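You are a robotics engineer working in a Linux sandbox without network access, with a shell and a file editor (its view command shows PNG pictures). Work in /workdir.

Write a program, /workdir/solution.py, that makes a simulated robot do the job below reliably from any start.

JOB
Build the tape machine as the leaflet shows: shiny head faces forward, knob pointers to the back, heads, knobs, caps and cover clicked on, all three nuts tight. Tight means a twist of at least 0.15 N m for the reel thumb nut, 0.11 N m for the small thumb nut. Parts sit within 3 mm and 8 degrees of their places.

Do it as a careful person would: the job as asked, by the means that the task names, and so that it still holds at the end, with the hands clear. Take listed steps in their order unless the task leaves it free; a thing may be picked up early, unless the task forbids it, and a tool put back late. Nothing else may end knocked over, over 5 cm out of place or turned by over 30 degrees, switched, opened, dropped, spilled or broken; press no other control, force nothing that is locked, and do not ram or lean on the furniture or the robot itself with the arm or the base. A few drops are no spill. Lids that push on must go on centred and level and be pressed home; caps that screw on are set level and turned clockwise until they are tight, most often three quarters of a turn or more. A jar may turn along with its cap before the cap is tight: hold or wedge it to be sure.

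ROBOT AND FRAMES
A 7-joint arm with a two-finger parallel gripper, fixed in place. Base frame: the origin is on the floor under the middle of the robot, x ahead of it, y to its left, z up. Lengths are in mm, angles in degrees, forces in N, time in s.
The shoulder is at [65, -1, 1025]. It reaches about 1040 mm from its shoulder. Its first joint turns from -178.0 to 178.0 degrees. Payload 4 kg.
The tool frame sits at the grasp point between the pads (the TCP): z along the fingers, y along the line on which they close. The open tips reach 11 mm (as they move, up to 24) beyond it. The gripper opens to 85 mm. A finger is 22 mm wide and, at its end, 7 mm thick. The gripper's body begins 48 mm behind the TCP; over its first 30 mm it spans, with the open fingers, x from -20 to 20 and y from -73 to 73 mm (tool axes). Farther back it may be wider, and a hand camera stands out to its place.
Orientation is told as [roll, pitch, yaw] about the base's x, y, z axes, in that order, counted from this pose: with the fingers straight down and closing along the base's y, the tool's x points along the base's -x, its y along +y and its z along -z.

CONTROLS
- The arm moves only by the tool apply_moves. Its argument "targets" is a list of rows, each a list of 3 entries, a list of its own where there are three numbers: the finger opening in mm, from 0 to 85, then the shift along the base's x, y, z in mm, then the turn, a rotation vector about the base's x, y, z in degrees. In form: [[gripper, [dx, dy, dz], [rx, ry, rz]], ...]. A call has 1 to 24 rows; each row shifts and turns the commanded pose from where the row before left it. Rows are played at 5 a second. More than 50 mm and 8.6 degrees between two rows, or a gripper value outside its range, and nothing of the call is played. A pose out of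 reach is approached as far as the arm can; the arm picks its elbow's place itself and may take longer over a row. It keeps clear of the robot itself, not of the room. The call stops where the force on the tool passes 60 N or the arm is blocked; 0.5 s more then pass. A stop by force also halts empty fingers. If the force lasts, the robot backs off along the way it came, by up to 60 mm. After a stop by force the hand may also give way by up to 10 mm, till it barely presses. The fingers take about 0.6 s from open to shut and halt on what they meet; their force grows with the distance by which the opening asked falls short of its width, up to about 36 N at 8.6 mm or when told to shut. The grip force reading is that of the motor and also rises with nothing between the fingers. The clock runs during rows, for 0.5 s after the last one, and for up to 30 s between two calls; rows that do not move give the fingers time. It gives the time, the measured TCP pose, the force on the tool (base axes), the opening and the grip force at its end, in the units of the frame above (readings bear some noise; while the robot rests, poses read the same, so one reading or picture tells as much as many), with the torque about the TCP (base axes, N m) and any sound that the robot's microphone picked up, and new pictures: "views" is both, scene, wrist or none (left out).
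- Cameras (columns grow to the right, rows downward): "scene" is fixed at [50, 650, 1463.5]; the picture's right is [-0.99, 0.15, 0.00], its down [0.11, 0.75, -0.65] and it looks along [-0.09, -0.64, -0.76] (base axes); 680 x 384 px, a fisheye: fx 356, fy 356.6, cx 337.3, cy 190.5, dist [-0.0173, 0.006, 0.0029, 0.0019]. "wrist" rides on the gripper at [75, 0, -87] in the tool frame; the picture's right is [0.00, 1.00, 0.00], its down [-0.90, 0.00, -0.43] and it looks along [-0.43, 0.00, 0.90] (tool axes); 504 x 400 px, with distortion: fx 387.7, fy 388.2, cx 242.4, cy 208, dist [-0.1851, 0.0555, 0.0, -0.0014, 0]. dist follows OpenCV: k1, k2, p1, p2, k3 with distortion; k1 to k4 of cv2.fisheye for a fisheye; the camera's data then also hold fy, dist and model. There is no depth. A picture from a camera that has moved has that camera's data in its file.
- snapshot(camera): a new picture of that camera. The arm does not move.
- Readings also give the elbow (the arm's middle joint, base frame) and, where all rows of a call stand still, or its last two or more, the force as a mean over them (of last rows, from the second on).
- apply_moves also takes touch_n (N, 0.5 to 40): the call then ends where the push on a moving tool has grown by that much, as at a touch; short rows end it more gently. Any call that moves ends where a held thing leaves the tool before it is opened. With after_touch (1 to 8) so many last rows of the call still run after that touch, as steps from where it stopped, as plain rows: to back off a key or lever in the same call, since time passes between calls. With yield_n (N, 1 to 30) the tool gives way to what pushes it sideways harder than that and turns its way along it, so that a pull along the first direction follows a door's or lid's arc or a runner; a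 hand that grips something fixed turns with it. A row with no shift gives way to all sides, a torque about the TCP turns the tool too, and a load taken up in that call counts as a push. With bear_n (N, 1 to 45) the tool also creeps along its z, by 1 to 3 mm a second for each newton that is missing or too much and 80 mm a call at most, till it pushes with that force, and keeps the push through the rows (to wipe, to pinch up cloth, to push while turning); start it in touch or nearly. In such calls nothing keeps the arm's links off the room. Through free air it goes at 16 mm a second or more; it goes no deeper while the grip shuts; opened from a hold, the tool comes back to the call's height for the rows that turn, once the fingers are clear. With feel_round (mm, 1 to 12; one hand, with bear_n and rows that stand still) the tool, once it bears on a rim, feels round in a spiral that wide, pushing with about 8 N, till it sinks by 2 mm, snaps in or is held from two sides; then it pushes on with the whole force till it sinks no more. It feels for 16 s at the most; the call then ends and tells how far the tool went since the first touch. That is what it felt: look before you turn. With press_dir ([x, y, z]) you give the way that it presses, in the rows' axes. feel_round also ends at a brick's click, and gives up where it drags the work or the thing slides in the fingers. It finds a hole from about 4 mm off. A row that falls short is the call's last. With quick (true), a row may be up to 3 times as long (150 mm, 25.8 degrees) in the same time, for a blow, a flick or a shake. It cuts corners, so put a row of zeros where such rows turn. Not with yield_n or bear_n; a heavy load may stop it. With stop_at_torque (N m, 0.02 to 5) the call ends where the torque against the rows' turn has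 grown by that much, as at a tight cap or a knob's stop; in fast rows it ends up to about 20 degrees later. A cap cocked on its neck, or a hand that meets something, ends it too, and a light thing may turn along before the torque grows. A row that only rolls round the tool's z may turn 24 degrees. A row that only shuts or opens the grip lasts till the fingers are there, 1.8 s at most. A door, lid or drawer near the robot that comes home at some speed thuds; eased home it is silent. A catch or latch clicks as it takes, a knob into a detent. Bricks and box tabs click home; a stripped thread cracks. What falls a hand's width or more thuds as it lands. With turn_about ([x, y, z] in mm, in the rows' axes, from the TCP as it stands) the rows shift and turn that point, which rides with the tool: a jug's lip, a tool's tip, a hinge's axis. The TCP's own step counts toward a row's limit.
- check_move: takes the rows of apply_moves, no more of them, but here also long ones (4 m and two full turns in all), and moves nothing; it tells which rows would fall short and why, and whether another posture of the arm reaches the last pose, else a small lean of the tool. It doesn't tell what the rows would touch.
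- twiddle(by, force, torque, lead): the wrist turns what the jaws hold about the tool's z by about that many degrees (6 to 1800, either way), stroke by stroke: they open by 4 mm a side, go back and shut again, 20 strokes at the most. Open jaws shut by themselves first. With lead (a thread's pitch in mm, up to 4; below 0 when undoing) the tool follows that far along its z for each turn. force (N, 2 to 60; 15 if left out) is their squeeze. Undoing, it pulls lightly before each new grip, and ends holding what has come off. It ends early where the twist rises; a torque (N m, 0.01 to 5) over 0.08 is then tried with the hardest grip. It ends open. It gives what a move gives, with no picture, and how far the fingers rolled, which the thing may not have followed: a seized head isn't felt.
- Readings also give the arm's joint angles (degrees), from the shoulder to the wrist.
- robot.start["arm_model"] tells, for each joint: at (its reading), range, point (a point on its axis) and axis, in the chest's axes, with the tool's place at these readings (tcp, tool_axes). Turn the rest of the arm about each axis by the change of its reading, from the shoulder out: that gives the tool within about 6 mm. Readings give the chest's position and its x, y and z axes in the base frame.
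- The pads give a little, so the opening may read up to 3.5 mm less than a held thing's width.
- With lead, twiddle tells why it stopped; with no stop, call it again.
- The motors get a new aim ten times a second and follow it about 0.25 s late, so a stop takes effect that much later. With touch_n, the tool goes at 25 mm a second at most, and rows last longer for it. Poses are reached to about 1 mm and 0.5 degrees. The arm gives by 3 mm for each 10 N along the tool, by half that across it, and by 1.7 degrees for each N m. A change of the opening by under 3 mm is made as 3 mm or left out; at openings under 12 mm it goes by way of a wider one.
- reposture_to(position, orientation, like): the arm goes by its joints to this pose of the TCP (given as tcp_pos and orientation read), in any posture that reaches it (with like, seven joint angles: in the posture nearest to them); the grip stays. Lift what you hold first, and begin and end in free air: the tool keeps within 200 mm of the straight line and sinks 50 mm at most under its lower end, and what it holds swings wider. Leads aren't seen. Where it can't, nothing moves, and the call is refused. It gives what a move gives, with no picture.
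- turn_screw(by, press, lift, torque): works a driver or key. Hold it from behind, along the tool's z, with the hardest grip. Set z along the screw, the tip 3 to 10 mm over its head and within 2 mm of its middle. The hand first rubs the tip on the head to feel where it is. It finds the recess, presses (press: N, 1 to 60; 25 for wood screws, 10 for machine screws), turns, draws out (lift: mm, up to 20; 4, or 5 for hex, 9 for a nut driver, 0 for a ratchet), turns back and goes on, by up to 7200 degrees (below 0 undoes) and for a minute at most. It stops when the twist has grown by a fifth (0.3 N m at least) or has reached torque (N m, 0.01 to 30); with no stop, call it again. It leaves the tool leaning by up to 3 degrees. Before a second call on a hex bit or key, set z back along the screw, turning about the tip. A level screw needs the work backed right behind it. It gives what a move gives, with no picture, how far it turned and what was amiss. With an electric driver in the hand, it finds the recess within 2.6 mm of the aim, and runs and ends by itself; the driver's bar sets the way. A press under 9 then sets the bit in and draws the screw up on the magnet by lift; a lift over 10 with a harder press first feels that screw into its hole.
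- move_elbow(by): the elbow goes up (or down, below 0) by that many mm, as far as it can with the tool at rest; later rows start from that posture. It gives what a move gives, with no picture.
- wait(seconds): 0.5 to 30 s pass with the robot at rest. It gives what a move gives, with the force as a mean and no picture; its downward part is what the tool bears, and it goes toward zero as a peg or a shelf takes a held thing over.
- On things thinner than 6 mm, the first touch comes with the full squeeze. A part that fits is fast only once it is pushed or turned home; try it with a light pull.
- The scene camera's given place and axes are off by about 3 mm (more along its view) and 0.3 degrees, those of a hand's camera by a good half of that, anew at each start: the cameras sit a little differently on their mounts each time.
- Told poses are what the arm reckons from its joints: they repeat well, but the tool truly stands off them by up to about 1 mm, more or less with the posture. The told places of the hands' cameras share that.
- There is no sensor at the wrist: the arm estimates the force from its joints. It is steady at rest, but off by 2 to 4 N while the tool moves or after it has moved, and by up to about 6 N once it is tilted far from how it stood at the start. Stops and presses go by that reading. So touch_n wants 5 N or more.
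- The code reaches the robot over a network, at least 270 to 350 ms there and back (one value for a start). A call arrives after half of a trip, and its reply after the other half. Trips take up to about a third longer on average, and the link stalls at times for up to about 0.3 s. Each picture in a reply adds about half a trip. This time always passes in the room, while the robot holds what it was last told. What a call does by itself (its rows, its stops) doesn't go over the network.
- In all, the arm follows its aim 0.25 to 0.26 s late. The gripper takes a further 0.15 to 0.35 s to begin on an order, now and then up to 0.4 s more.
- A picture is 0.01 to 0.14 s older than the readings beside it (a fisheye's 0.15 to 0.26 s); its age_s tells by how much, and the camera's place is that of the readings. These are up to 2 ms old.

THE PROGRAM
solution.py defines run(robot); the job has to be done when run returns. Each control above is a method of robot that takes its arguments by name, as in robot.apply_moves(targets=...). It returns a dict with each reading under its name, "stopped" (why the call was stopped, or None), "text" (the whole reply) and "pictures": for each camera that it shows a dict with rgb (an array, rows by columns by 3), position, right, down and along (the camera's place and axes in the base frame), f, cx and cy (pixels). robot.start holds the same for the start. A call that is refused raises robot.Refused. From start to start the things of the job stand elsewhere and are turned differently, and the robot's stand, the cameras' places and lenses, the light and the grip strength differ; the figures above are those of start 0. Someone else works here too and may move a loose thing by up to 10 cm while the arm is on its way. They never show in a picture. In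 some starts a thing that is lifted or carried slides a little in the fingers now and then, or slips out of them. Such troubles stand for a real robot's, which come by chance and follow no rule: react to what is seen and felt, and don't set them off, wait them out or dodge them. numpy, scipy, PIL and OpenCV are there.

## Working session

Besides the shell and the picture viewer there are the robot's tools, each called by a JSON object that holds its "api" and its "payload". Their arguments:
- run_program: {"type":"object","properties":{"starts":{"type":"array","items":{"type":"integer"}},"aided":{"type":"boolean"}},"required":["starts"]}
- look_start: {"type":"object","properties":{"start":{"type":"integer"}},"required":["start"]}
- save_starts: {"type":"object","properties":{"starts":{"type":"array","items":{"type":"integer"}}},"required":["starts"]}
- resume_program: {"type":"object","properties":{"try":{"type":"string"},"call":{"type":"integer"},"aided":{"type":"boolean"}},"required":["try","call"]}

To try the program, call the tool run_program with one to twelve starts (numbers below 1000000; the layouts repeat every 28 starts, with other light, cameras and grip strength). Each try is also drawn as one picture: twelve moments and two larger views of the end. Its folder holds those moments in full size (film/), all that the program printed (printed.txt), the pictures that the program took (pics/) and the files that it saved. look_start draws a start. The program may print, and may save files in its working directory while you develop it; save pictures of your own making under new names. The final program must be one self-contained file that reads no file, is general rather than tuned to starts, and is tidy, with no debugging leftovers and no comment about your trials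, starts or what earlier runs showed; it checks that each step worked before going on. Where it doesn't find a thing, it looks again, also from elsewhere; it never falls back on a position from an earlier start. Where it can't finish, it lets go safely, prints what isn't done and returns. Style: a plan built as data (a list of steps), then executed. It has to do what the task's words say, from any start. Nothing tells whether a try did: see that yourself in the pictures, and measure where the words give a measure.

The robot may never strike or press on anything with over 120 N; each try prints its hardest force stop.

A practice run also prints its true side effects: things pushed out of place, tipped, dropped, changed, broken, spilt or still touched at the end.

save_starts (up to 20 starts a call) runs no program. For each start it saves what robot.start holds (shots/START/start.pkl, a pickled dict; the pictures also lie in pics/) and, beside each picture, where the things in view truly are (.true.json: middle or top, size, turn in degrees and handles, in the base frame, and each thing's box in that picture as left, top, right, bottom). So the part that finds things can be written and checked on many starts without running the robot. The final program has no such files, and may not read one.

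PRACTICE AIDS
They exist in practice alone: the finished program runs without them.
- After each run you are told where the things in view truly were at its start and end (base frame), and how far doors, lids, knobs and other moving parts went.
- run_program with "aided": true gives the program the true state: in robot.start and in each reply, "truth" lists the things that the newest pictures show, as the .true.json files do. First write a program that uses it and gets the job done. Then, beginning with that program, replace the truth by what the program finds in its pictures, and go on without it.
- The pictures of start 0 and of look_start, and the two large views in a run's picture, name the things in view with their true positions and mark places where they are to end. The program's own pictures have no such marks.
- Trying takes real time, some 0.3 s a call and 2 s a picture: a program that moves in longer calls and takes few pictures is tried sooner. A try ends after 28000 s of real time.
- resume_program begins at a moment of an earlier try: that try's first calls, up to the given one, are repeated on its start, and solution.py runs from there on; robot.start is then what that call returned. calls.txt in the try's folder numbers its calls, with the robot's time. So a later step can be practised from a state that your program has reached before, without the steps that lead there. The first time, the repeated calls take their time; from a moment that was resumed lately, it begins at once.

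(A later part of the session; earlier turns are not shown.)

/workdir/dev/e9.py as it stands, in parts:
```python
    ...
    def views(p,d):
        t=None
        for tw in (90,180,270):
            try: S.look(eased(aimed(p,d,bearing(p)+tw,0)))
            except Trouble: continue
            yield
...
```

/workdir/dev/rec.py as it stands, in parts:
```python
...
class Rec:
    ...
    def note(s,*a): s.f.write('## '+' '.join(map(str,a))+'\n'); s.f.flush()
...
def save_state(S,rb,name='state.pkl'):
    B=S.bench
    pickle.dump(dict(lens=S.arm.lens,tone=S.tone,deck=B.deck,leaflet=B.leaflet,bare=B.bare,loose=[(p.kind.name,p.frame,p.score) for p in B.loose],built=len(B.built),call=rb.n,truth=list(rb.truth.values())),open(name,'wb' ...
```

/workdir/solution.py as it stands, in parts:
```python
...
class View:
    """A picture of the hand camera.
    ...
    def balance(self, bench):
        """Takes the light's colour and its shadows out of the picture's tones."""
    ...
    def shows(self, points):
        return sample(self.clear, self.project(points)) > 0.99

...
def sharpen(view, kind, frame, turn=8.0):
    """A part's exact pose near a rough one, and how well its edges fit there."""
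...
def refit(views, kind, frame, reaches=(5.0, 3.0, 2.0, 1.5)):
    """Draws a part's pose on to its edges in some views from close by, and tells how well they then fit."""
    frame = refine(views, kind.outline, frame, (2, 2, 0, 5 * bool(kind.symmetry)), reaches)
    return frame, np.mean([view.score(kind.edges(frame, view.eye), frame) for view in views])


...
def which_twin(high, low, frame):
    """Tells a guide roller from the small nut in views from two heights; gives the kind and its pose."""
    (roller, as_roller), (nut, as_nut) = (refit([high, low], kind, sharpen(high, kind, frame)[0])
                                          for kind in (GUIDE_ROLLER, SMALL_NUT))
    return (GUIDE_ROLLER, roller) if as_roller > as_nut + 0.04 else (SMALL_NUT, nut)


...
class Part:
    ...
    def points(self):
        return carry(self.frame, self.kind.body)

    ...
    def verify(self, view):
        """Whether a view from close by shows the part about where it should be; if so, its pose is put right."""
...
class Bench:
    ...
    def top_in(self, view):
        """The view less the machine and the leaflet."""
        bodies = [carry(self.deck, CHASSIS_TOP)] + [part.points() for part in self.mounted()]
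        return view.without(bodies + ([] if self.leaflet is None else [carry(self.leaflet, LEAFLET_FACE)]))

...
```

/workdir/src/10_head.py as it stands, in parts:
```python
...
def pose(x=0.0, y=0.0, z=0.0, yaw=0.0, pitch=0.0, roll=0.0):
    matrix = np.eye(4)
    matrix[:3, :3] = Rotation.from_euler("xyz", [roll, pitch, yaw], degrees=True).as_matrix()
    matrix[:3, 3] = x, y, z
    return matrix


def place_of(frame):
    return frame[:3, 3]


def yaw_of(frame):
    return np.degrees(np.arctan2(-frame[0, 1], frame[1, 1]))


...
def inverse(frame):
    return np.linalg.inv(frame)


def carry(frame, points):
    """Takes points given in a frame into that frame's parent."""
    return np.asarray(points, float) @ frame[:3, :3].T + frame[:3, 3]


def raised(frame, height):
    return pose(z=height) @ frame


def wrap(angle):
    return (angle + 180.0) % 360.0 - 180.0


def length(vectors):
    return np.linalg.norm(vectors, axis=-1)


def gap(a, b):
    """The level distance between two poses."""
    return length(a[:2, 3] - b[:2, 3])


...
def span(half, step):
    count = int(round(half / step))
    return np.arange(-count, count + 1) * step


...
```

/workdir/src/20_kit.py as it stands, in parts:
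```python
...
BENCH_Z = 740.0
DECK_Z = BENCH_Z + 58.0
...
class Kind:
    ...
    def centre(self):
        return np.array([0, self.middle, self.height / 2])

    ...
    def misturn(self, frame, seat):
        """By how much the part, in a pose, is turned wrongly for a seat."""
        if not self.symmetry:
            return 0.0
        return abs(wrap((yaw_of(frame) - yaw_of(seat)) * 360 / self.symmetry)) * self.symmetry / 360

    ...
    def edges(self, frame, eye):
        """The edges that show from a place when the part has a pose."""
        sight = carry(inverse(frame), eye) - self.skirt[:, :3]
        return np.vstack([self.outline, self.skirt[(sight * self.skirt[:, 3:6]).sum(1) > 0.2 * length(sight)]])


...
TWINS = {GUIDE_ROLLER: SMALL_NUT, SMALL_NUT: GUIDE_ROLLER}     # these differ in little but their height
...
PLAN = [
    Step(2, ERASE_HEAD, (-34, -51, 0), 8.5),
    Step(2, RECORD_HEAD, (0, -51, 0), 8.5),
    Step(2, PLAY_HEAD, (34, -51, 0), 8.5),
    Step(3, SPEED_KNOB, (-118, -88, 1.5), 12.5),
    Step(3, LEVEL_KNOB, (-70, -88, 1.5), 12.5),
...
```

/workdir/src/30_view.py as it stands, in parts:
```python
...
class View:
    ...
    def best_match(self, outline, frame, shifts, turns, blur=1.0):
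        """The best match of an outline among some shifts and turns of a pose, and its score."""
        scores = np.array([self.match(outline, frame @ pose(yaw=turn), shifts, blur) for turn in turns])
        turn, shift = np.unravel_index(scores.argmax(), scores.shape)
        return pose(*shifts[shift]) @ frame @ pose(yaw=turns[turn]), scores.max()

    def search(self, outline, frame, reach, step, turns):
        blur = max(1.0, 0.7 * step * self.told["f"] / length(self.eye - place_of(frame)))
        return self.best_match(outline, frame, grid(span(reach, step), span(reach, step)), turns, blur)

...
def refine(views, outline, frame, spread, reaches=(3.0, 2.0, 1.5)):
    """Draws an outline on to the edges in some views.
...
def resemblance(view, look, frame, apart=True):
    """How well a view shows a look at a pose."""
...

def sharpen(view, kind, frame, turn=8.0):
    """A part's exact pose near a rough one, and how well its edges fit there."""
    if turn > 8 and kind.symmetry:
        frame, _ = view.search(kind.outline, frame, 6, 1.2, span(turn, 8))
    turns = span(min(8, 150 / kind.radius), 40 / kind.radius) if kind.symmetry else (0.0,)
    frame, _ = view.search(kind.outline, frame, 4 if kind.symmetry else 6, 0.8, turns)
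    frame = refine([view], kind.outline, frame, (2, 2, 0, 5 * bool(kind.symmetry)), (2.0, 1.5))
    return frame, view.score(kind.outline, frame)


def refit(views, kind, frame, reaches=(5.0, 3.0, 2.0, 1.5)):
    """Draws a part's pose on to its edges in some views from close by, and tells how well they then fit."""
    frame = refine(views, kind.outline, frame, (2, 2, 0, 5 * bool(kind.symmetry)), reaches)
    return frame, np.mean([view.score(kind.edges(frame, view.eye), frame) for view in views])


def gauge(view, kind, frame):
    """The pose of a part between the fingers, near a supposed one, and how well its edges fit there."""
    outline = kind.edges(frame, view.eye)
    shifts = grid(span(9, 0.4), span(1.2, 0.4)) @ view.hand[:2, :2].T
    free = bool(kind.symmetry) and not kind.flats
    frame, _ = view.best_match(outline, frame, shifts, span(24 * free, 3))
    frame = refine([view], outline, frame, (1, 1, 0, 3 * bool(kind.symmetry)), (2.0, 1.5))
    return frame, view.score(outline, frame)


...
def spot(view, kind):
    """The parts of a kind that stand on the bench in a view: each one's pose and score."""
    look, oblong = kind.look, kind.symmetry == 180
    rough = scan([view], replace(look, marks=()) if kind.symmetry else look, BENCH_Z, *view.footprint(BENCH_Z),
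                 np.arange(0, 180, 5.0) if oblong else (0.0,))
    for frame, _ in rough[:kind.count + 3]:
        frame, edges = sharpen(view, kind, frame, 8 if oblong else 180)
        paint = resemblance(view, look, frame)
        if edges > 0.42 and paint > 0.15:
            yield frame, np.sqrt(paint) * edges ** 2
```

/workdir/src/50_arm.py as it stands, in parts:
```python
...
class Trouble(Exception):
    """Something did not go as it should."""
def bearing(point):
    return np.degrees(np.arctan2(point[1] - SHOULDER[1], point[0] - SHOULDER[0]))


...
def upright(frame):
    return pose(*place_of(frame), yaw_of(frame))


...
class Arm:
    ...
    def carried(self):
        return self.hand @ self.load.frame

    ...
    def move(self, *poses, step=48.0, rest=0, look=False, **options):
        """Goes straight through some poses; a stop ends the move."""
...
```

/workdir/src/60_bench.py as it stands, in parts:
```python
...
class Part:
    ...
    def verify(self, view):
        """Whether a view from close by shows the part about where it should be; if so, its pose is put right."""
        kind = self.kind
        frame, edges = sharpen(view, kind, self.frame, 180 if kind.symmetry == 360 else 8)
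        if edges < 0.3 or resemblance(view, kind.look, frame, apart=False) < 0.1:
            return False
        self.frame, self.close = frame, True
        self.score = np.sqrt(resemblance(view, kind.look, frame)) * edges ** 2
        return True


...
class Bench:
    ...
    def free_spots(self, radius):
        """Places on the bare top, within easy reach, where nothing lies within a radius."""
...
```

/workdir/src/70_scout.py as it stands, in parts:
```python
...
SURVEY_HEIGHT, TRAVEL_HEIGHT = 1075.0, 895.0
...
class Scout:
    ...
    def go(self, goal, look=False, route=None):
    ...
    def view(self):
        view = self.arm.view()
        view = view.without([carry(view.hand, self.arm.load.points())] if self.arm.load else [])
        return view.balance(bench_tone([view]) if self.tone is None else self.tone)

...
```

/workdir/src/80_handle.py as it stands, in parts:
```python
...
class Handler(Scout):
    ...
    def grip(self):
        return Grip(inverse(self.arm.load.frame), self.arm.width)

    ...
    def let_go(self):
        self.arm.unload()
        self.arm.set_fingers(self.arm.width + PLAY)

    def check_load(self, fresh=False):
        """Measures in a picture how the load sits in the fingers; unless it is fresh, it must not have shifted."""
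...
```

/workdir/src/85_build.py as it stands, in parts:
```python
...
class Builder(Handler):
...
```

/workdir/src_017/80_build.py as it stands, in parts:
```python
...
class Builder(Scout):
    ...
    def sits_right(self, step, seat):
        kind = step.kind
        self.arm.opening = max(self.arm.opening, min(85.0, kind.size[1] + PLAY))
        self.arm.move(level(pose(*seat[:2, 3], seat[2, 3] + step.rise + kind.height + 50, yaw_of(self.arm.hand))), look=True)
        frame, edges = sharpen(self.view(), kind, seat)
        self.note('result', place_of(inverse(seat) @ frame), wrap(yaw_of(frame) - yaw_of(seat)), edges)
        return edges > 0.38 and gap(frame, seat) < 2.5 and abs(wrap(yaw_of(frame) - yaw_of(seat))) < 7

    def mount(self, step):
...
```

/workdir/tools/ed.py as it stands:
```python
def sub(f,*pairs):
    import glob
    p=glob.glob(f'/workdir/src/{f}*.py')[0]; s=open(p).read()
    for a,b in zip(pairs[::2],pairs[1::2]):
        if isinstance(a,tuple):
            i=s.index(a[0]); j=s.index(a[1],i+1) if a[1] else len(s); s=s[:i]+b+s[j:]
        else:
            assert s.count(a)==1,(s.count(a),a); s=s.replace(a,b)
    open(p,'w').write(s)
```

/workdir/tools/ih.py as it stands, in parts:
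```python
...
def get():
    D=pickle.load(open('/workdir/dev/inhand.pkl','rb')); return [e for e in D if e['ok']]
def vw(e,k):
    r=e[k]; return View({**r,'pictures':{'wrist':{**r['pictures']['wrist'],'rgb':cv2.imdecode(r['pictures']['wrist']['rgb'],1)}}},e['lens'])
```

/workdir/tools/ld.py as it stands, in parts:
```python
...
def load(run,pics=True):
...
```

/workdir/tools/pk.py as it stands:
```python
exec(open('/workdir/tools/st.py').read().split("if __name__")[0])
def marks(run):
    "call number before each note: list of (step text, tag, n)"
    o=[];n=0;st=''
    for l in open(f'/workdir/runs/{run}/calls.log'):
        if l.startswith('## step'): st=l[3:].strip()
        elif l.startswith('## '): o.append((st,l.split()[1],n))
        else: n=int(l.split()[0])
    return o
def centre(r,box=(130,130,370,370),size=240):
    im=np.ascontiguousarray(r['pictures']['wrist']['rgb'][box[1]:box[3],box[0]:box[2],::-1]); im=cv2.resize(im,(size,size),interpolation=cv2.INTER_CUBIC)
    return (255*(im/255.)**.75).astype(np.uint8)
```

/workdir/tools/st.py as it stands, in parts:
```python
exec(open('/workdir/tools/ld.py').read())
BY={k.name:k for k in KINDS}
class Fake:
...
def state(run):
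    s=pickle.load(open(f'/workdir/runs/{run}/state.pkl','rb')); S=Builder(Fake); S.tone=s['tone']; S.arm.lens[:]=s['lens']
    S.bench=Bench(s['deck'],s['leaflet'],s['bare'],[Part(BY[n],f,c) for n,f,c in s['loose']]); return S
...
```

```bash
        self.arm.opening = 85.0
        self.arm.unfold(SURVEY_HEIGHT + 25)
        self.find_machine()
        views = self.survey()
        self.tone = bench_tone(views)
        views = [view.balance(self.tone) for view in views]
        self.bench.map_out(views)
        self.calibrate(views)
        self.bench.map_out(views)
        for view in views:
            self.bench.observe(view)

    def sight_deck(self):
        """The deck's pose as the camera has it from here, which also takes out the arm's own error."""
        view = self.view().without(part.points() for part in self.bench.mounted())
        deck = refine([view], DECK_OUTLINE, self.bench.deck, (1, 1, 0, 0.2))
        shown = DECK_OUTLINE[view.shows(carry(deck, DECK_OUTLINE[:, :3]))]
        self.note('deck', place_of(deck) - place_of(self.bench.deck), len(shown), view.score(shown, deck))
        if len(shown) > 25 and view.score(shown, deck) < 0.25:
            self.find_machine()
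            raise Trouble("the chassis is not where it was")
        return deck

    def seek(self, kind, last):
        """The likeliest part of a kind, or the one at the place of the last; looks ever wider if there is none."""
        bench = self.bench

        def searches():
            yield
            self.arm.opening = 85.0
            for part in sorted(bench.loose, key=lambda part: abs(part.kind.radius - kind.radius)):
                part.certain = False
                if part in bench.loose and not part.close and abs(part.kind.radius - kind.radius) < 3:
                    yield self.look_over(place_of(part.frame), 230)
            for _ in range(2):
                yield [bench.observe(view) for view in self.survey(1.0)]

        for _ in searches():
            parts = bench.candidates(kind)
            if parts:
                return next((part for part in parts if last and part.overlaps(last)), parts[0])
        self.arm.left_at = last.centre if last else place_of(bench.deck)
        raise Trouble(f"no {kind.name} is to be seen standing on the bench")

    def make_out(self, views, kind, place, effort):
        """A part that lies any way up near a place, as the nearest views have it; it scores 0 if none is there."""
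        bench = self.bench
        views = sorted((view for view in views if view.shows(place[None])[0] and not bench.hides(place, view.eye)),
                       key=lambda view: length(view.eye - place))[:4]
        if not views:
            return Part(kind, pose(*place), 0.0)
        part = Part(kind, *lying(views, kind, place, bench.floor(place), effort))
        part.score -= 0.25 * sum(length(part.centre - mirage) < 10 for mirage in self.mirages)
        part.score *= not any(other.contains(part.centre) for other in bench.loose + bench.mounted())
        return part

    def trace(self, kind):
        """Finds a part that has left the fingers, however it lies: round where it was left, then ever wider."""
        arm, bench = self.arm, self.bench
        last = np.array([*arm.left_at[:2], bench.floor(arm.left_at)])
        arm.opening = 85.0

        def examined():
            for search, reach in ((lambda: self.look_round(last, 290, 5), 220),
                                  (lambda: self.look_round(place_of(bench.deck), 340, 12), 500),
                                  (lambda: self.survey(1.0), 900)):
                views = search()
                guesses = [self.make_out(views, kind, place, 0.4)
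                           for place in bench.suspects(views, kind, last, reach)[:12]]
                guesses = [guess for guess in distinct(guesses)[:3] if guess.score > 0.15]
                self.note('guesses', [(guess.centre.round().tolist(), round(guess.score, 2)) for guess in guesses])
                for guess in guesses:
                    if guess.score > guesses[0].score - 0.4:
                        yield self.make_out(self.look_round(guess.centre, 160 + kind.radius, -8), kind, guess.centre, 2)

        best = Part(kind, pose(), 0.0)
        for part in examined():
            self.note('examined', part.centre, tilt_of(part.frame), part.score)
            best = max(best, part, key=lambda each: each.score)
            if best.score > 0.9:
                break
        if best.score < 0.25:
            arm.left_at = None
            raise Trouble(f"the {kind.name} is nowhere to be seen")
        if kind.either_way and tilt_of(best.frame) > 90:
            best.frame = best.frame @ pose(z=kind.height, roll=180)
        if tilt_of(best.frame) < UPRIGHT:
            best.frame = upright(best.frame @ pose(*kind.centre)) @ pose(*-kind.centre)
        arm.left_at = best.centre
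        return best
E
cat > src/75_grips.py <<'E'


# ---------------------------------------------------------------- ways to hold a part

PLAY = 8.0     # how much wider than a part the fingers open


@dataclass
class Grip:
    hand: np.ndarray     # the hand's pose in the part's frame
    width: float
    skew: float = 0.0    # how far the closing fingers turn the part

    @property
    def opening(self):
        return self.width * (1 + 0.8 * abs(np.sin(np.radians(self.skew)))) + PLAY

    def on(self, part):
        return part.frame @ pose(y=part.kind.middle, yaw=self.skew) @ pose(y=-part.kind.middle) @ self.hand


@cache
def standing_grips(kind):
    """Three lists of grips on a part that stands: straight from above, leaned, and any that will do."""
    def grips(step, leans, rolls=(0,), skews=(0,), shifts=(0,)):
        return [Grip(pose(x=shift) @ kind.hold(turn, lean, roll), kind.width(turn), skew)
                for turn in kind.flats or range(0, 360, step)
                for lean, roll, skew, shift in grid(leans, rolls, skews, shifts)]

    leans = span(48, 6)
    odd = {"shifts": span(56, 28)} if kind.symmetry == 180 else {"skews": span(24, 12)} if kind.flats else {}
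    rolls = [roll for roll in span(12, 6) if not roll or (kind.width() + 11) * abs(roll) / 57 < kind.wall - 5]
    return grips(10, [0]), grips(15, leans), grips(30, leans, rolls, **odd)


def tipped_grips(part, floor):
    """The grips on a part that has tipped: across its axis or by its ends, with the hand leaned any way."""
    kind, up = part.kind, part.frame[2, :3]
    across = np.degrees(np.arctan2(up[1], up[0])) + np.array([0, 20, -20, 180, 200, 160])
    turns = kind.flats or (across if abs(up[2]) < 0.97 else range(0, 360, 20))
    lines = [(pose(yaw=turn)[:3, 1], kind.width(turn)) for turn in turns]
    lines += [(np.array([0, 0, way]), kind.height) for way in (-1, 1)]
    grips = []
    for line, width in lines:
        if abs(line @ up) > 0.6:
            continue
        back = up - (up @ line) * line
        back /= length(back)
        aim = np.eye(4)
        aim[:3, :3] = np.c_[np.cross(line, back), line, back]
        aim[:3, 3] = kind.centre + (0, 0, 0.22 * kind.height * (1 - abs(line[2])) * (1 if up[2] > -0.5 else -1))
        for lean in span(60, 10):
            for depth in (9, 6, 4, 2.5):
                hand = aim @ pose(pitch=lean) @ pose(-7 * np.sin(np.radians(lean)), 0, tip_depth(width) - depth)
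                if carry(part.frame @ hand, corners_of(finger_boxes(width)))[:, 2].min() > floor + 1.5:
                    grips.append(Grip(hand, width))
                    break
    return grips


def unrest(kind, tilt):
    """How ill a part ends that is let go at a tilt: below 90 it stands up, and it is better lying than upside down."""
    steady = np.degrees(np.arctan2(min(kind.size[:2]), kind.height)) - 22
    tilt = min(tilt, 180 - tilt) if kind.either_way else tilt
    return tilt if tilt < min(steady, 35) else 90 + abs(tilt - 90)


def ways_to_rest(kind, held):
    """The hand's tilts at which it may set down a part that it holds so, each with its unrest, the best first."""
    tilts = [pose(pitch=lean) for lean in np.arange(-40, 66, 5)]
    if tilt_of(held) < 50:
        tilt = inverse(held)
        tilts.insert(0, inverse(upright(tilt)) @ tilt)
    return sorted(((unrest(kind, tilt_of(tilt @ held)), tilt) for tilt in tilts), key=lambda way: way[0])
E
sed -i 's/from functools import cached_property/from functools import cache, cached_property/' src/10_head.py
cat > src/80_handle.py <<'E'


# ---------------------------------------------------------------- taking up and setting down

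class Handler(Scout):
    """Gets a part into the fingers, whatever the way it lies."""

    @property
    def grip(self):
        return Grip(inverse(self.arm.load.frame), self.arm.width)

    def seating(self, step, grip, room):
        """Of the turns in which a part fits its seat, the easiest for a grip: its unease, and that turn."""
        seat = self.bench.seat(step)
        return min((room.unease(seat @ pose(yaw=turn) @ grip.hand, grip.opening), turn)
                   for turn in range(0, 360, step.kind.symmetry or 10))

    def choose_grip(self, part, step):
        """The best grip on a part, or None, and whether that grip will also do to mount it."""
        bench, kind, room = self.bench, part.kind, Room(self.bench, part)

        def taking(grip):
            hand = grip.on(part)
            return (room.unease(hand, grip.opening) + abs(grip.skew) / 12
                    + 4 * bench.hides(place_of(part.frame), carry(hand, CAMERA))
                    + abs(wrap(yaw_of(hand) - yaw_of(self.arm.hand))) / 300)

        def mounting(grip):
            return taking(grip) + (self.seating(step, grip, room)[0] if kind.symmetry else 0)

        def righting(grip):
            cost = taking(grip)
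            return cost if cost == np.inf else cost + ways_to_rest(kind, inverse(grip.hand))[0][0] / 3

        straight, *others = standing_grips(kind)
        if tilt_of(part.frame) < UPRIGHT:
            choices = [(straight, mounting)] + [(grips, taking) for grips in (straight, *others)]
        elif kind.hub:
            choices = [(straight + others[0], righting)]
        else:
            choices = [(tipped_grips(part, bench.floor(part.centre)), righting)]
        for grips, cost in choices:
            costs = [cost(grip) for grip in grips]
            if min(costs, default=np.inf) < np.inf:
                return grips[np.argmin(costs)], cost is mounting
        return None, False

    def choose_drag(self, part):
        """Where the shut fingertips can bear on a part, and a way that takes it to where it can be gripped."""
        bench, kind, room = self.bench, part.kind, Room(self.bench, part)
        others, floor = KDTree(room.points), bench.floor(part.centre)
        if tilt_of(part.frame) < UPRIGHT:
            grips = sum(standing_grips(kind)[:2], [])[::1 if kind.flats else 7]
        else:
            grips = tipped_grips(part, floor)
        top = (*part.centre[:2], max(part.points()[:, 2].max(), part.centre[2] + kind.height / 2 * part.frame[2, 2]))
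        hands = [pose(*top, yaw) @ pose(pitch=lean) @ pose(-11 * np.sign(lean), 0, tip_depth(0))
                 for yaw, lean in grid(span(170, 20), span(45, 15))]
        hands = sorted((hand for hand in hands if room.unease(hand, 0) < np.inf), key=lambda hand: room.unease(hand, 0))
        least = min(8, others.query(part.points())[0].min())
        for way in sorted(grid(span(160, 20), span(160, 20), [0]), key=length)[1:]:
            stages = [pose(*way * share) for share in (0.25, 0.5, 0.75, 1)]
            points = np.vstack([carry(stage, part.points()) for stage in stages])
            borne = bench.over_deck(points).all() if floor == DECK_Z else bench.bears(points)
            moved = Part(kind, stages[-1] @ part.frame)
            if (borne and others.query(points)[0].min() >= least
                    and any(room.unease(grip.on(moved), grip.opening + 8) < 5 for grip in grips)):
                for hand in hands:
                    if all(room.unease(stage @ hand, 0) < np.inf for stage in stages):
                        return hand, way
        raise Trouble(f"there is no room to grip the {kind.name}")

    def drag(self, part, hand, way):
        arm = self.arm
        arm.set_fingers(0)
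        arm.move(raised(hand, 30), raised(hand, 10))
        arm.touch_down(raised(hand, -3))
        arm.move(pose(*way) @ arm.hand, step=5, bear_n=8, press_dir=[0, 0, -1])
        part.frame = pose(*way) @ part.frame
        arm.move(raised(arm.hand, 45))

    def straddle(self, hand):
        """Lowers the open fingers round a part."""
        arm = self.arm
        arm.move(backed(hand, 45))
        arm.move(backed(hand, 3), step=10, touch_n=10)
        if arm.reply["stopped"]:
            raise Trouble("something is in the way of the fingers")
        arm.move(hand, look=True)

    def close_on(self, part, grip):
        arm = self.arm
        arm.settle(grip.on(part), 0.8)
        arm.set_fingers(0, look=True)
        self.note('closed', arm.width, grip.width)
        if not -4 < arm.width - grip.width < 3:
            self.mirages += [part.centre] * (arm.width < grip.width / 2)
            arm.set_fingers(grip.opening)
            raise Trouble(f"the fingers did not close on the {part.kind.name}")
        # The fingers centre the part between them and square it, if it has flats.
        held = inverse(grip.hand)
        held[[0, 2], 3] = (inverse(arm.hand) @ part.frame)[[0, 2], 3]
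        self.bench.loose = [other for other in self.bench.loose if other is not part]
        arm.load, arm.left_at = replace(part, frame=held, score=0.0), None

    def lift(self):
        arm = self.arm
        arm.clicked = False
        arm.move(raised(arm.hand, 60 if self.bench.over_deck(place_of(arm.carried)) else 25), step=13)
        if arm.reply["stopped"]:
            self.let_go()
            raise Trouble("the part is stuck")

    def let_go(self):
        self.arm.unload()
        self.arm.set_fingers(self.arm.width + PLAY)

    def check_load(self, fresh=False):
        """Measures in a picture how the load sits in the fingers; unless it is fresh, it must not have shifted."""
        arm, load = self.arm, self.arm.load
        view = arm.view() if not fresh else self.bench.top_in(arm.view())
        frame, edges = gauge(view, load.kind, arm.carried)
        shift, turn = gap(frame, arm.carried), load.kind.misturn(frame, arm.carried)
        self.note('gauge', place_of(inverse(arm.hand) @ frame) - place_of(load.frame), turn, edges)
        if edges > max(0.2, 0.5 * load.score) and shift < (3 if fresh else 1.5) and turn < (25 if fresh else 6):
            load.frame, load.score = inverse(arm.hand) @ frame, edges
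        elif not fresh:
            raise Trouble(f"the {load.kind.name} has shifted in the fingers")

    def take(self, part, grip, high):
        """Grips a part that stands on the bench and was seen in a view from high over it."""
        kind = part.kind
        self.straddle(grip.on(part))
        low = self.bench.top_in(self.view())
        if low.shows(part.points()).mean() > 0.4:
            if kind in TWINS and not part.certain:
                (part.kind, part.frame), part.certain = which_twin(high, low, part.frame), True
            frame, edges = refit([low], part.kind, part.frame)
            self.note('low', part.kind.name, place_of(frame) - place_of(part.frame), edges)
            if edges < 0.25:
                part.certain = False
                raise Trouble(f"the {kind.name} is no longer there")
            part.frame = frame
        if part.kind is not kind:
            raise Trouble(f"it is not the {kind.name}")
        self.close_on(part, grip)

    def resting_place(self, step):
        """A pose of the hand that sets its load on a free spot, best so that it can go straight on to its seat."""
        bench, load, grip, room = self.bench, self.arm.load, self.grip, Room(self.bench)
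        kind, here = load.kind, place_of(self.arm.carried)
        fitting = [each for each in standing_grips(kind)[0]
                   if not kind.symmetry or self.seating(step, each, room)[0] < np.inf]
        spots = [spot for margin in (55, 35, 20)
                 for spot in sorted(bench.free_spots(kind.radius + margin), key=lambda spot: length(spot - here))[:600:15]]
        twists = sorted(span(150, 30) + 180, key=lambda twist: abs(twist - twist_of(self.arm.hand)))
        for _, tilt in ways_to_rest(kind, load.frame):
            lowest = min(carry(tilt, load.points())[:, 2].min(),
                         carry(tilt, corners_of(finger_boxes(grip.width)))[:, 2].min() - 1)
            offset = pose(*-carry(tilt, load.centre)[:2], -lowest) @ tilt
            for hand in (pose(*spot, bearing(spot) + twist) @ offset for spot in spots for twist in twists):
                frame = hand @ load.frame
                if room.unease(hand, grip.opening) < tilt_of(tilt) / 20 and (
                        tilt_of(frame) > 2 or any(room.unease(frame @ each.hand, each.opening) < 0 for each in fitting)):
                    return hand
        raise Trouble("there is no free spot on the bench")

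    def put_down(self, step):
        arm, bench, load = self.arm, self.bench, self.arm.load
        hand = self.resting_place(step)
        self.note('put down', place_of(hand), twist_of(hand), tilt_of(hand), tilt_of(hand @ load.frame))
        bench.observe(self.look(raised(hand, 55)))
        if Room(bench).clearance(hand, self.grip.opening, load) < 1.5:
            raise Trouble("the spot is no longer free")
        arm.move(raised(hand, 18))
        arm.touch_down(raised(hand, -4))
        frame, early = hand @ load.frame, arm.hand[2, 3] - hand[2, 3]
        self.let_go()
        if tilt_of(frame) < 2 and frame[2, 3] < BENCH_Z + 2 and early < 10:
            bench.loose.append(replace(load, frame=upright(frame), score=1.0))
            arm.left_at = None
        arm.move(raised(arm.hand, 45))

    def fetch(self, step):
        """Takes up a part for a step; one that stands awkwardly is first moved to a better place."""
        bench, arm = self.bench, self.arm
        part = view = None
        for _ in range(14):
            part = self.seek(step.kind, part)
            grip, straight = self.choose_grip(part, step)
            hand, way = (grip.on(part), None) if grip else self.choose_drag(part)
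            hover = raised(hand, 50 + part.kind.radius)
            arm.opening = grip.opening if grip else 40.0
            if (view is None or length(place_of(hover) - place_of(arm.hand)) > 25
                    or length(turn_between(hover, arm.hand)) > 25):
                view = self.look(hover)
                there = part.verify(bench.top_in(view))
                self.note('hover', part.kind.name, place_of(part.frame), there, part.score, straight, tilt_of(hand))
                if not there:
                    bench.loose.remove(part)
                    self.look_over(place_of(part.frame), 310)
                else:
                    bench.observe(view)
                continue
            if grip:
                self.take(part, grip, view)
                if straight:
                    self.check_load(fresh=True)
                    return self.lift()
                self.lift()
                self.put_down(step)
                if arm.left_at is not None:
                    raise Trouble(f"the {step.kind.name} may not stand where it was set down")
            else:
                self.drag(part, hand, way)
            view = None
        raise Trouble(f"the {step.kind.name} could not be taken up")
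E
cat > src/85_build.py <<'E'


# ---------------------------------------------------------------- building

ATTEMPTS = 10


class Builder(Handler):
    def __init__(self, robot):
        super().__init__(robot)
        self.regripped = False    # whether the part has had a second go on its post since it was brought

    def is_on_post(self, part, step):
        seat, kind = self.bench.seat(step), step.kind
        return (tilt_of(part.frame) < UPRIGHT and gap(part.frame, seat) < 2.5
                and part.frame[2, 3] - seat[2, 3] < kind.catch and kind.misturn(part.frame, seat) < 5)

    def retrieve(self, step):
        """Gets a part that has left the fingers to stand on the bench, or grips it on its post; True for that."""
        arm, bench = self.arm, self.bench
        for _ in range(5):
            if arm.left_at is None:
                return False
            part = self.trace(step.kind)
            if tilt_of(part.frame) < UPRIGHT and part.frame[2, 3] < BENCH_Z + 2.5:
                bench.loose.append(Part(step.kind, raised(part.frame, BENCH_Z - part.frame[2, 3]), close=True))
                arm.left_at = None
                return False
            grip, _ = self.choose_grip(part, step)
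            hand, way = (grip.on(part), None) if grip else self.choose_drag(part)
            self.note('rescue', bool(grip), twist_of(hand), tilt_of(hand), self.is_on_post(part, step))
            arm.opening = grip.opening if grip else 40.0
            self.go(backed(hand, 60))
            if not grip:
                self.drag(part, hand, way)
                continue
            self.straddle(hand)
            self.close_on(part, grip)
            if self.is_on_post(part, step) and not self.regripped:
                self.regripped = True
                return True
            self.lift()
            self.put_down(step)
        raise Trouble(f"the {step.kind.name} does not come to stand")

    def bring(self, step):
        """Carries the load over its seat; gives the seat as it is seen from there."""
        self.regripped = False
        _, turn = self.seating(step, self.grip, Room(self.bench))
        seat = pose(*step.seat, turn)
        self.go(upright(raised(self.bench.deck @ seat @ self.grip.hand, step.rise + 40)), look=True)
        self.check_load()
        return self.sight_deck() @ seat

    def insert(self, step, seat):
        """Lowers the load on to its post, feeling for the hole where it catches."""
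        arm, catch = self.arm, step.kind.catch

        def is_on(height):
            self.note('at', place_of(inverse(pose(*place_of(seat), yaw_of(arm.hand))) @ arm.carried), tilt_of(arm.hand))
            return (arm.clicked or arm.carried[2, 3] - seat[2, 3] < height) and gap(arm.carried, seat) < 4

        for again in range(2):
            hand = upright(seat @ self.grip.hand)
            hand = pose(*(place_of(seat) - place_of(hand @ arm.load.frame))) @ hand
            arm.move(raised(hand, step.rise + 15))
            arm.move(raised(hand, step.rise + 5), step=4)
            for _ in range(3):
                arm.touch_down(raised(hand, -4), step=2.5)
                arm.bear(10)
                if is_on(catch - 1):
                    return
                arm.bear(12, feel_round=3)
                if is_on(catch):
                    return
                if gap(arm.carried, seat) > 3:
                    break
                hand = pose(*arm.hand[:2, 3], hand[2, 3], yaw_of(hand))
            arm.move(upright(raised(arm.hand, seat[2, 3] + step.rise + 20 - arm.carried[2, 3])), step=10, look=True)
            self.check_load()
        raise Trouble(f"the {step.kind.name} does not go on")

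    def press(self, kind, seat, forces):
        """Presses on a part with shut fingertips, ever harder till it clicks; tells whether it then is home."""
        arm = self.arm
        hand = pose(*carry(seat, (0, 0, kind.height)), yaw_of(arm.hand)) @ pose(z=tip_depth(0))
        arm.move(pose(*arm.hand[:2, 3], hand[2, 3] + 26, yaw_of(hand)))
        arm.set_fingers(0)
        arm.move(raised(hand, 26), raised(hand, 12))
        arm.touch_down(raised(hand, -4))
        self.note('touch', arm.hand[2, 3] - hand[2, 3])
        if arm.reply["stopped"] and arm.hand[2, 3] - hand[2, 3] < kind.catch:
            for force in forces:
                if not arm.clicked:
                    arm.push(force)
            arm.push(6)
        height = arm.hand[2, 3] - hand[2, 3]
        self.note('press', height, arm.clicked)
        arm.move(raised(arm.hand, 24))
        return abs(height) < 2.5

    def click_on(self, step, seat):
        arm, kind = self.arm, step.kind
        if kind.symmetry and not kind.flats and not self.regripped:
            self.check_load()
        for force in (16, 24):
            if not arm.clicked:
                arm.push(force)
        self.note('in grip', arm.clicked, place_of(inverse(seat) @ arm.carried))
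        arm.push(2)
        self.let_go()
        if not (self.press(kind, seat, (24, 34, 45)) and arm.clicked):
            raise Trouble(f"the {kind.name} does not click home")

    def screw_on(self, step, seat):
        arm, kind = self.arm, step.kind
        arm.bear(4)
        arm.unload()
        arm.opening = kind.width() + PLAY
        for _ in range(5):
            arm.call("twiddle", by=1800, lead=1.0, torque=1.4 * kind.torque, force=20)
            if arm.reply["stopped"]:
                break
        tight = "twist" in str(arm.reply["stopped"])
        if not (self.press(kind, seat, ()) and tight):
            raise Trouble(f"the {kind.name} is not tight")

    def slide_on(self, step, seat):
        self.arm.bear(2, 6)
        self.let_go()

    def inspect(self, step, seat):
        arm, kind = self.arm, step.kind
        arm.opening = max(arm.opening, min(85.0, kind.size[1] + PLAY))
        arm.move(pose(*seat[:2, 3], seat[2, 3] + step.rise + kind.height + 50, yaw_of(arm.hand)), look=True)
        part = Part(kind, seat)
        there = part.verify(self.view())
        self.note('result', there, place_of(inverse(seat) @ part.frame), kind.misturn(part.frame, seat))
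        if not (there and gap(part.frame, seat) < 2.5 and kind.misturn(part.frame, seat) < 6):
            raise Trouble(f"the {kind.name} does not sit right")

    def mount(self, step):
        """Does a step from wherever an earlier attempt at it has left off."""
        if self.arm.load:
            self.put_down(step)
        if self.retrieve(step):
            seat = self.sight_deck() @ pose(*step.seat, yaw_of(inverse(self.bench.deck) @ self.arm.carried))
        else:
            self.fetch(step)
            seat = self.bring(step)
            self.insert(step, seat)
        {"loose": self.slide_on, "click": self.click_on, "screw": self.screw_on}[step.kind.fit](step, seat)
        self.inspect(step, seat)
        self.arm.left_at = None
        self.bench.built.append(step)

    def persist(self, action, *arguments):
        """Tries something till it works; the last trouble is passed on."""
        for attempt in range(ATTEMPTS):
            try:
                if attempt:
                    self.back_off()
                return action(*arguments)
            except Trouble as trouble:
                self.note('TROUBLE', trouble)
                if attempt == ATTEMPTS - 1:
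                    raise

    def withdraw(self, step):
        """Sets down what the hand may still hold, and raises it clear of the work."""
        arm = self.arm
        self.back_off()
        if arm.load:
            with suppress(Trouble):
                self.put_down(step)
        if arm.load:
            arm.touch_down(raised(arm.hand, BENCH_Z - 5 - arm.carried[2, 3]), step=4)
            self.let_go()
        self.back_off()
        arm.move(eased(raised(arm.hand, 60)))


def run(robot):
    builder = Builder(robot)
    step = PLAN[0]
    try:
        builder.persist(builder.take_stock)
        for step in PLAN:
            builder.note(step)
            builder.persist(builder.mount, step)
        print("The tape machine is built.")
    except Trouble as trouble:
        print(f"Stopped: {trouble}.")
        print("Not done:", "; ".join(str(each) for each in PLAN if each not in builder.bench.built))
    with suppress(Trouble):
        builder.persist(builder.withdraw, step)
E
sed -i 's/^from copy import copy/from contextlib import suppress\nfrom copy import copy/' src/10_head.py; ./mk.sh; python3 tools/chk.py u; python3 - <<'E'
import pickle
D=pickle.load(open('/workdir/dev/hover.pkl','rb')); print(len(D),{k:(type(v).__name__ if k not in('kind','run') else v) for k,v in D[0].items()})
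E
```

```text
NO ATTR self note 1399
NO ATTR self note 1640
NO ATTR self note 1669
NO ATTR self note 1716
NO ATTR self note 1853
NO ATTR self note 1860
NO ATTR self note 1871
NO ATTR self note 1900
NO ATTR self note 1459
NO ATTR self note 1684
NO ATTR self note 1793
NO ATTR self note 1822
NO ATTR self note 1452
NO ATTR self note 1743
NO ATTR self note 1927
NO ATTR self note 1399
NO ATTR self note 1640
NO ATTR self note 1669
NO ATTR self note 1716
NO ATTR self note 1853
NO ATTR self note 1860
NO ATTR self note 1871
NO ATTR self note 1900
NO ATTR self note 1459
NO ATTR self note 1684
NO ATTR self note 1793
NO ATTR self note 1822
NO ATTR self note 1452
NO ATTR self note 1743
NO ATTR self note 1927
unused: ['BLUER', 'KINDS', 'YELLOWER', 'climb', 'errors', 'examined', 'grips', 'is_on', 'judge', 'mounting', 'near', 'polar', 'righting', 'run', 'searches', 'shown', 'taking', 'unpack']
390 {'run': '017_start2801', 'n': 'int', 'kind': 'erase head', 'truth': 'dict', 'V': 'list', 'lens': 'ndarray', 'tone': 'ndarray', 'deck': 'ndarray'}
```

```bash
cd /workdir && cat > mk.sh <<'E'
#!/bin/bash
# ./mk.sh [dev files...] : src + dev files -> solution.py ; without dev files the notes are stripped (final)
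cd /workdir
if [ $# -eq 0 ]; then cat src/*.py | grep -v '\.note(' > solution.py; else cat src/*.py "$@" > solution.py; fi
python3 -m py_compile solution.py
python3 /workdir/tools/chk.py | grep -v 'self note'
E
sed -i '/^BLUER/d' src/10_head.py; sed -i '/^KINDS = /d' src/20_kit.py; grep -n "KINDS" tools/*.py | head -5; grep -n "BY *=" tools/*.py; cat > tools/o1.py <<'E'
exec(open('/workdir/tools/ih.py').read())
from multiprocessing import Pool
cv2.setNumThreads(0)
H=pickle.load(open('/workdir/dev/hover.pkl','rb'))
def dec(r,e): return View({**r,'pictures':{'wrist':{**r['pictures']['wrist'],'rgb':cv2.imdecode(r['pictures']['wrist']['rgb'],1)}}},e['lens']).balance(e['tone'])
def one(j):
    e=H[j]; t=e['truth']; k=BY[t['name']] if t else None
    if k is None or len(e['V'])<2: return
    B=Bench(deck=e['deck']); hi,lo=(dec(r,e) for r in e['V'][:2]); c=t['centre']
    rng=np.random.default_rng(j); f=pose(c[0],c[1],BENCH_Z,t['yaw'])@pose(y=-k.middle*0)
    p=Part(k,pose(*rng.normal(0,1.5,2))@f); ok=p.verify(B.top_in(hi))
    lo=B.top_in(lo); sh=lo.shows(p.points()).mean(); fr,ed=refit([lo],k,p.frame)
    tw=[which_twin(hi,lo,p.frame)[0] is k, which_twin(hi,lo,sharpen(hi,TWINS[k],p.frame)[0])[0] is k] if k in TWINS else None
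    return j,k.name,ok,round(length(p.centre[:2]-c[:2]),1),round(sh,2),round(ed,2),round(gap(fr,p.frame),1),tw,e['run'],e['n']
with Pool(2) as P: o=[x for x in P.map(one,range(len(H))) if x]
print(len(o),sum(x[7] is not None for x in o))
for x in o:
    if not x[2] or x[3]>3 or x[4]<.5 or x[5]<.36 or x[6]>2 or (x[7] and not all(x[7])): print(*x)
E
sed -i 's/for k in KINDS/for k in dict.fromkeys(s.kind for s in PLAN)/' tools/*.py; python3 tools/o1.py
```

```text
tools/dat.py:3:BY={k.name:k for k in KINDS}
tools/st.py:2:BY={k.name:k for k in KINDS}
tools/t1.py:16:    kind=[q for q in KINDS if q.name==t['name']][0]
tools/dat.py:3:BY={k.name:k for k in KINDS}
tools/st.py:2:BY={k.name:k for k in KINDS}multiprocessing.pool.RemoteTraceback: 
"""
Traceback (most recent call last):
  File "/workdir/tools/o1.py", line 7, in one
    e=H[j]; t=e['truth']; k=BY[t['name']] if t else None
                               ~^^^^^^^^
KeyError: 'name'
"""

The above exception was the direct cause of the following exception:

Traceback (most recent call last):
  File "/workdir/tools/o1.py", line 15, in <module>
    with Pool(2) as P: o=[x for x in P.map(one,range(len(H))) if x]
                                     ~~~~~^^^^^^^^^^^^^^^^^^^
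KeyError: 'name'
```

```bash
cd /workdir && python3 - <<'E'
import pickle
D=pickle.load(open('/workdir/dev/hover.pkl','rb')); print(D[0]['truth'],len(D[0]['V']), sum(not e['truth'] for e in D))
E
sed -i "s/k=BY\[t\['name'\]\] if t else None/k=BY[e['kind']] if t else None/" tools/o1.py; python3 tools/o1.py 2>&1 | tail -70
```

```text
{'name': 'erase head', 'centre': [107.0, 589.0, 750.0], 'size': [18.0, 19.0, 20.0], 'yaw': -165.0, 'tilt': 0, 'foot_top_z': [740.0, 760.0]} 2 0
390 58
30 rubber pinch roller True 0.5 1.0 0.05 1.1 None 017_start2802 289
48 reel thumb nut True 0.7 0.49 0.89 0.3 None 017_start2802 577
99 record head True 0.9 1.0 0.05 1.4 None 017_start2805 59
110 roller cap True 1.4 1.0 0.28 0.4 None 017_start2805 252
120 record head True 1.2 1.0 0.04 0.0 None 017_start2806 47
123 speed knob True 0.6 0.35 0.54 0.6 None 017_start2806 99
149 roller cap True 2.1 1.0 0.24 1.1 None 017_start2807 336
188 roller cap True 0.9 1.0 0.21 0.4 None 017_start2809 328
229 roller cap True 1.3 1.0 0.11 4.0 None 017_start2811 282
279 roller cap True 0.4 1.0 0.05 0.9 None 018_start2815 189
332 speed knob True 0.2 0.0 0.0 0.0 None 018_start2818 106
348 roller cap True 1.5 1.0 0.05 1.0 None 018_start2819 166
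```

```bash
cd /workdir && python3 - <<'E'
exec(open('/workdir/tools/ed.py').read())
sub('30','''    frame = refine(views, kind.outline, frame, (2, 2, 0, 5 * bool(kind.symmetry)), reaches)
    return frame, np.mean''','''    frame = refine(views, kind.edges(frame, views[-1].eye), frame, (2, 2, 0, 5 * bool(kind.symmetry)), reaches)
    return frame, np.mean''')
E
python3 tools/o1.py 2>&1 | tail -30; cat > tools/o2.py <<'E'
exec(open('/workdir/tools/ih.py').read())
from multiprocessing import Pool
cv2.setNumThreads(0)
D=get()
def one(j):
    e=D[j]; k=BY[e['kind']]; st=pickle.load(open(f"/workdir/runs/{e['run']}/state.pkl",'rb'))
    v=vw(e,'result').balance(st['tone'])
    step=min((s for s in PLAN if s.kind is k),key=lambda s:gap(st['deck']@pose(*s.seat),v.hand)); seat=st['deck']@pose(*step.seat)
    p=Part(k,seat); ok=p.verify(v); f,ed=sharpen(v,k,seat,180 if k.symmetry==360 else 8)
    return e['run'],k.name,ok,round(gap(f,seat),1),round(k.misturn(f,seat),1),round(ed,2),round(resemblance(v,k.look,f,False),2)
with Pool(2) as P: o=P.map(one,range(len(D)))
print(len(o))
for x in o:
    if not x[2] or x[3]>2 or x[4]>4 or x[5]<.4 or x[6]<.2: print(*x)
E
python3 tools/o2.py
```

```text
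390 58
30 rubber pinch roller True 0.5 1.0 0.05 0.5 None 017_start2802 289
48 reel thumb nut True 0.7 0.49 0.89 0.3 None 017_start2802 577
99 record head True 0.9 1.0 0.05 1.4 None 017_start2805 59
120 record head True 1.2 1.0 0.04 0.0 None 017_start2806 47
123 speed knob True 0.6 0.35 0.54 0.6 None 017_start2806 99
229 roller cap True 1.3 1.0 0.08 1.7 None 017_start2811 282
279 roller cap True 0.4 1.0 0.07 1.6 None 018_start2815 189
332 speed knob True 0.2 0.0 0.0 0.0 None 018_start2818 106
348 roller cap True 1.5 1.0 0.05 1.0 None 018_start2819 166
381 roller cap True 0.3 0.73 0.32 0.8 None 018_start2821 206
199
017_start2801 level knob True 0.5 5.3 0.6 0.29
017_start2806 level knob True 0.5 0.4 0.61 0.15
017_start2807 speed knob True 0.4 5.4 0.56 0.89
017_start2808 speed knob True 0.1 5.2 0.64 0.86
017_start2808 level knob True 0.2 5.0 0.6 0.22
017_start2809 reel thumb nut True 2.8 0.0 0.59 0.9
017_start2810 level knob True 0.2 15.1 0.5 0.28
017_start2811 speed knob True 0.4 17.5 0.59 0.85
017_start2811 level knob True 0.3 0.8 0.57 0.15
```

```bash
cd /workdir && python3 - <<'E'
exec(open('/workdir/tools/ed.py').read())
sub('30',('def sharpen','    turns = span(min(8'),'''def sharpen(view, kind, frame):
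    """A part's exact pose near a rough one, and how well its edges fit there."""
    if kind.symmetry == 360:
        frame, _ = view.search(kind.outline, frame, 6, 1.2, span(180, 8))
''',', 8 if oblong else 180)',')')
sub('60',', 180 if kind.symmetry == 360 else 8)',')')
sub('80','if edges < 0.25:','if edges < 0.2:')
sub('85',('        part = Part(kind, seat)\n','            raise Trouble(f"the {kind.name} does not sit'),'''        frame, edges = sharpen(self.view(), kind, seat)
        self.note('result', place_of(inverse(seat) @ frame), kind.misturn(frame, seat), edges)
        if edges < 0.3 or gap(frame, seat) > 2.5 or kind.misturn(frame, seat) > 6:
''')
exec(open('/workdir/tools/ih.py').read())
for e in get():
    k=BY[e['kind']]
    if 'knob' not in k.name: continue
    st=pickle.load(open(f"/workdir/runs/{e['run']}/state.pkl",'rb')); v=vw(e,'result')
    step=[s for s in PLAN if s.kind is k][0]; seat=st['deck']@pose(*step.seat); f,ed=sharpen(v,k,seat)
    t=[t for t in e['result'].get('truth') or [] if t['name']==k.name]
    f2,e2=refit([v],k,f,(2,1.5))
    print(e['run'],k.name,'seen',round(wrap(yaw_of(f)-yaw_of(seat)),1),round(wrap(yaw_of(f2)-yaw_of(seat)),1),'true',t and round(wrap(t[0]['yaw']-yaw_of(seat)),1),round(ed,2))
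E
```

```text
017_start2801 speed knob seen 2.8 2.3 true 2.9 0.55
017_start2801 level knob seen -5.3 -5.2 true -4.1 0.6
017_start2802 speed knob seen -0.0 0.4 true -0.5 0.58
017_start2802 level knob seen 1.1 1.5 true 4.5 0.51
017_start2803 speed knob seen -0.3 -0.2 true 0.1 0.53
017_start2804 speed knob seen -3.5 -3.4 true -2.8 0.58
017_start2804 level knob seen 0.8 0.8 true 0.2 0.54
017_start2805 speed knob seen -1.3 -1.5 true -2.6 0.63
017_start2805 level knob seen 2.2 2.3 true 1.4 0.53
017_start2806 speed knob seen -1.3 -1.3 true 0.4 0.63
017_start2806 level knob seen -0.4 -0.4 true 1.4 0.61
017_start2807 speed knob seen -5.4 -5.3 true -7.3 0.56
017_start2808 speed knob seen 5.2 5.4 true 3.8 0.64
017_start2808 level knob seen 5.0 5.0 true 2.8 0.6
017_start2809 speed knob seen 1.1 1.7 true 2.6 0.51
017_start2810 speed knob seen -1.4 -1.9 true -3.1 0.59
017_start2810 level knob seen 15.1 15.9 true 14.9 0.5
017_start2811 speed knob seen 17.5 17.6 true 17.0 0.59
017_start2811 level knob seen -0.8 -0.6 true -2.0 0.57
017_start2812 speed knob seen 0.9 0.7 true 0.5 0.57
017_start2812 level knob seen 0.2 0.6 true 0.5 0.52
```

```bash
cd /workdir && python3 - <<'E'
exec(open('/workdir/tools/ed.py').read())
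sub('85','kind.misturn(frame, seat) > 6','kind.misturn(frame, seat) > 5',
'''        if kind.symmetry and not kind.flats and not self.regripped:
            self.check_load()
''','''        if kind.has_pointer and not (arm.clicked or self.regripped):
            self.check_load()
            arm.move(arm.carried @ pose(yaw=yaw_of(seat) - yaw_of(arm.carried)) @ self.grip.hand, rest=1)
''',
'kind.misturn(part.frame, seat) < 5','kind.misturn(part.frame, seat) < 4')
sub('30','''    free = bool(kind.symmetry) and not kind.flats
    frame, _ = view.best_match(outline, frame, shifts, span(24 * free, 3))''','''    frame, _ = view.best_match(outline, frame, shifts, span(24 * kind.has_pointer, 3))''')
sub('20','''    @property
    def wall(self):''','''    @property
    def has_pointer(self):
        """Whether it has to face one way although it is round."""
        return bool(self.symmetry) and not self.flats

    @property
    def wall(self):''')
E
cat > dev/e10.py <<'E'

# ---- dev runner: start numbers >= 500000 drop parts on purpose
real_run=run
def run(robot):
    st=int(os.getcwd().split('start')[-1].split('_')[0]); rb=Rec(robot); rng=np.random.default_rng(st); me=[]
    def note(s,*a):
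        if not me: me.append(s)
        if isinstance(a[0],Step):
            s.dropped=False
            if not s.bench.built: save_state(s,rb)
            pickle.dump((s.arm.lens,s.tone,s.bench,PLAN.index(a[0])),open(f'bench{rb.n}.pkl','wb')) if False else None
        if a[0]=='TROUBLE': print(PLAN[len(s.bench.built)] if len(s.bench.built)<18 else 'end','call',rb.n,a[1])
        if a[0]=='examined':
            k=PLAN[len(s.bench.built)].kind; c=[t for t in s.arm.reply.get('truth') or [] if t['name']==k.name]
            if c: t=min(c,key=lambda t:length(np.array(t['centre'])-a[1])); a=(*a,'TRUE',(np.array(t['centre'])-a[1]).round(1),t.get('tilt'))
        rb.note(*[round(float(x),2) if isinstance(x,(float,np.floating)) else x for x in a])
    Builder.note=note
    if st>=500000:
        bring=Builder.bring
        def dropping(s,step):
            if s.dropped or rng.random()>DROP: return bring(s,step)
            s.dropped=True; A=s.arm; B=s.bench; seat=bring(s,step); mode=rng.random()
            if mode<.55:
                A.move(raised(A.hand,-rng.uniform(0,32)))
                if rng.random()<.6: A.move(pose(*rng.normal(0,14,2))@A.hand) if step.rise>20 or A.carried[2,3]>DECK_Z+48 else A.move(pose(*rng.normal(0,4,2))@A.hand)
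            elif mode<.75: s.go(upright(pose(*carry(B.deck,(rng.uniform(-170,170),rng.uniform(-120,120),0))[:2],TRAVEL_HEIGHT,yaw_of(A.hand))))
            else:
                sp=B.free_spots(step.kind.radius+45); q=sp[rng.integers(len(sp))]; s.go(pose(*q[:2],TRAVEL_HEIGHT,bearing(q)+180,-rng.uniform(0,38)))
            s.let_go(); raise Trouble('DROPPED')
        Builder.bring=dropping
    real_run(rb)
    if me: me[0].arm.move(me[0].arm.hand,look=True)
    print('cpu',round(time.process_time()),'calls',rb.n)
DROP=.4
E
./mk.sh dev/rec.py dev/e10.py
```

```text
(no output)
```

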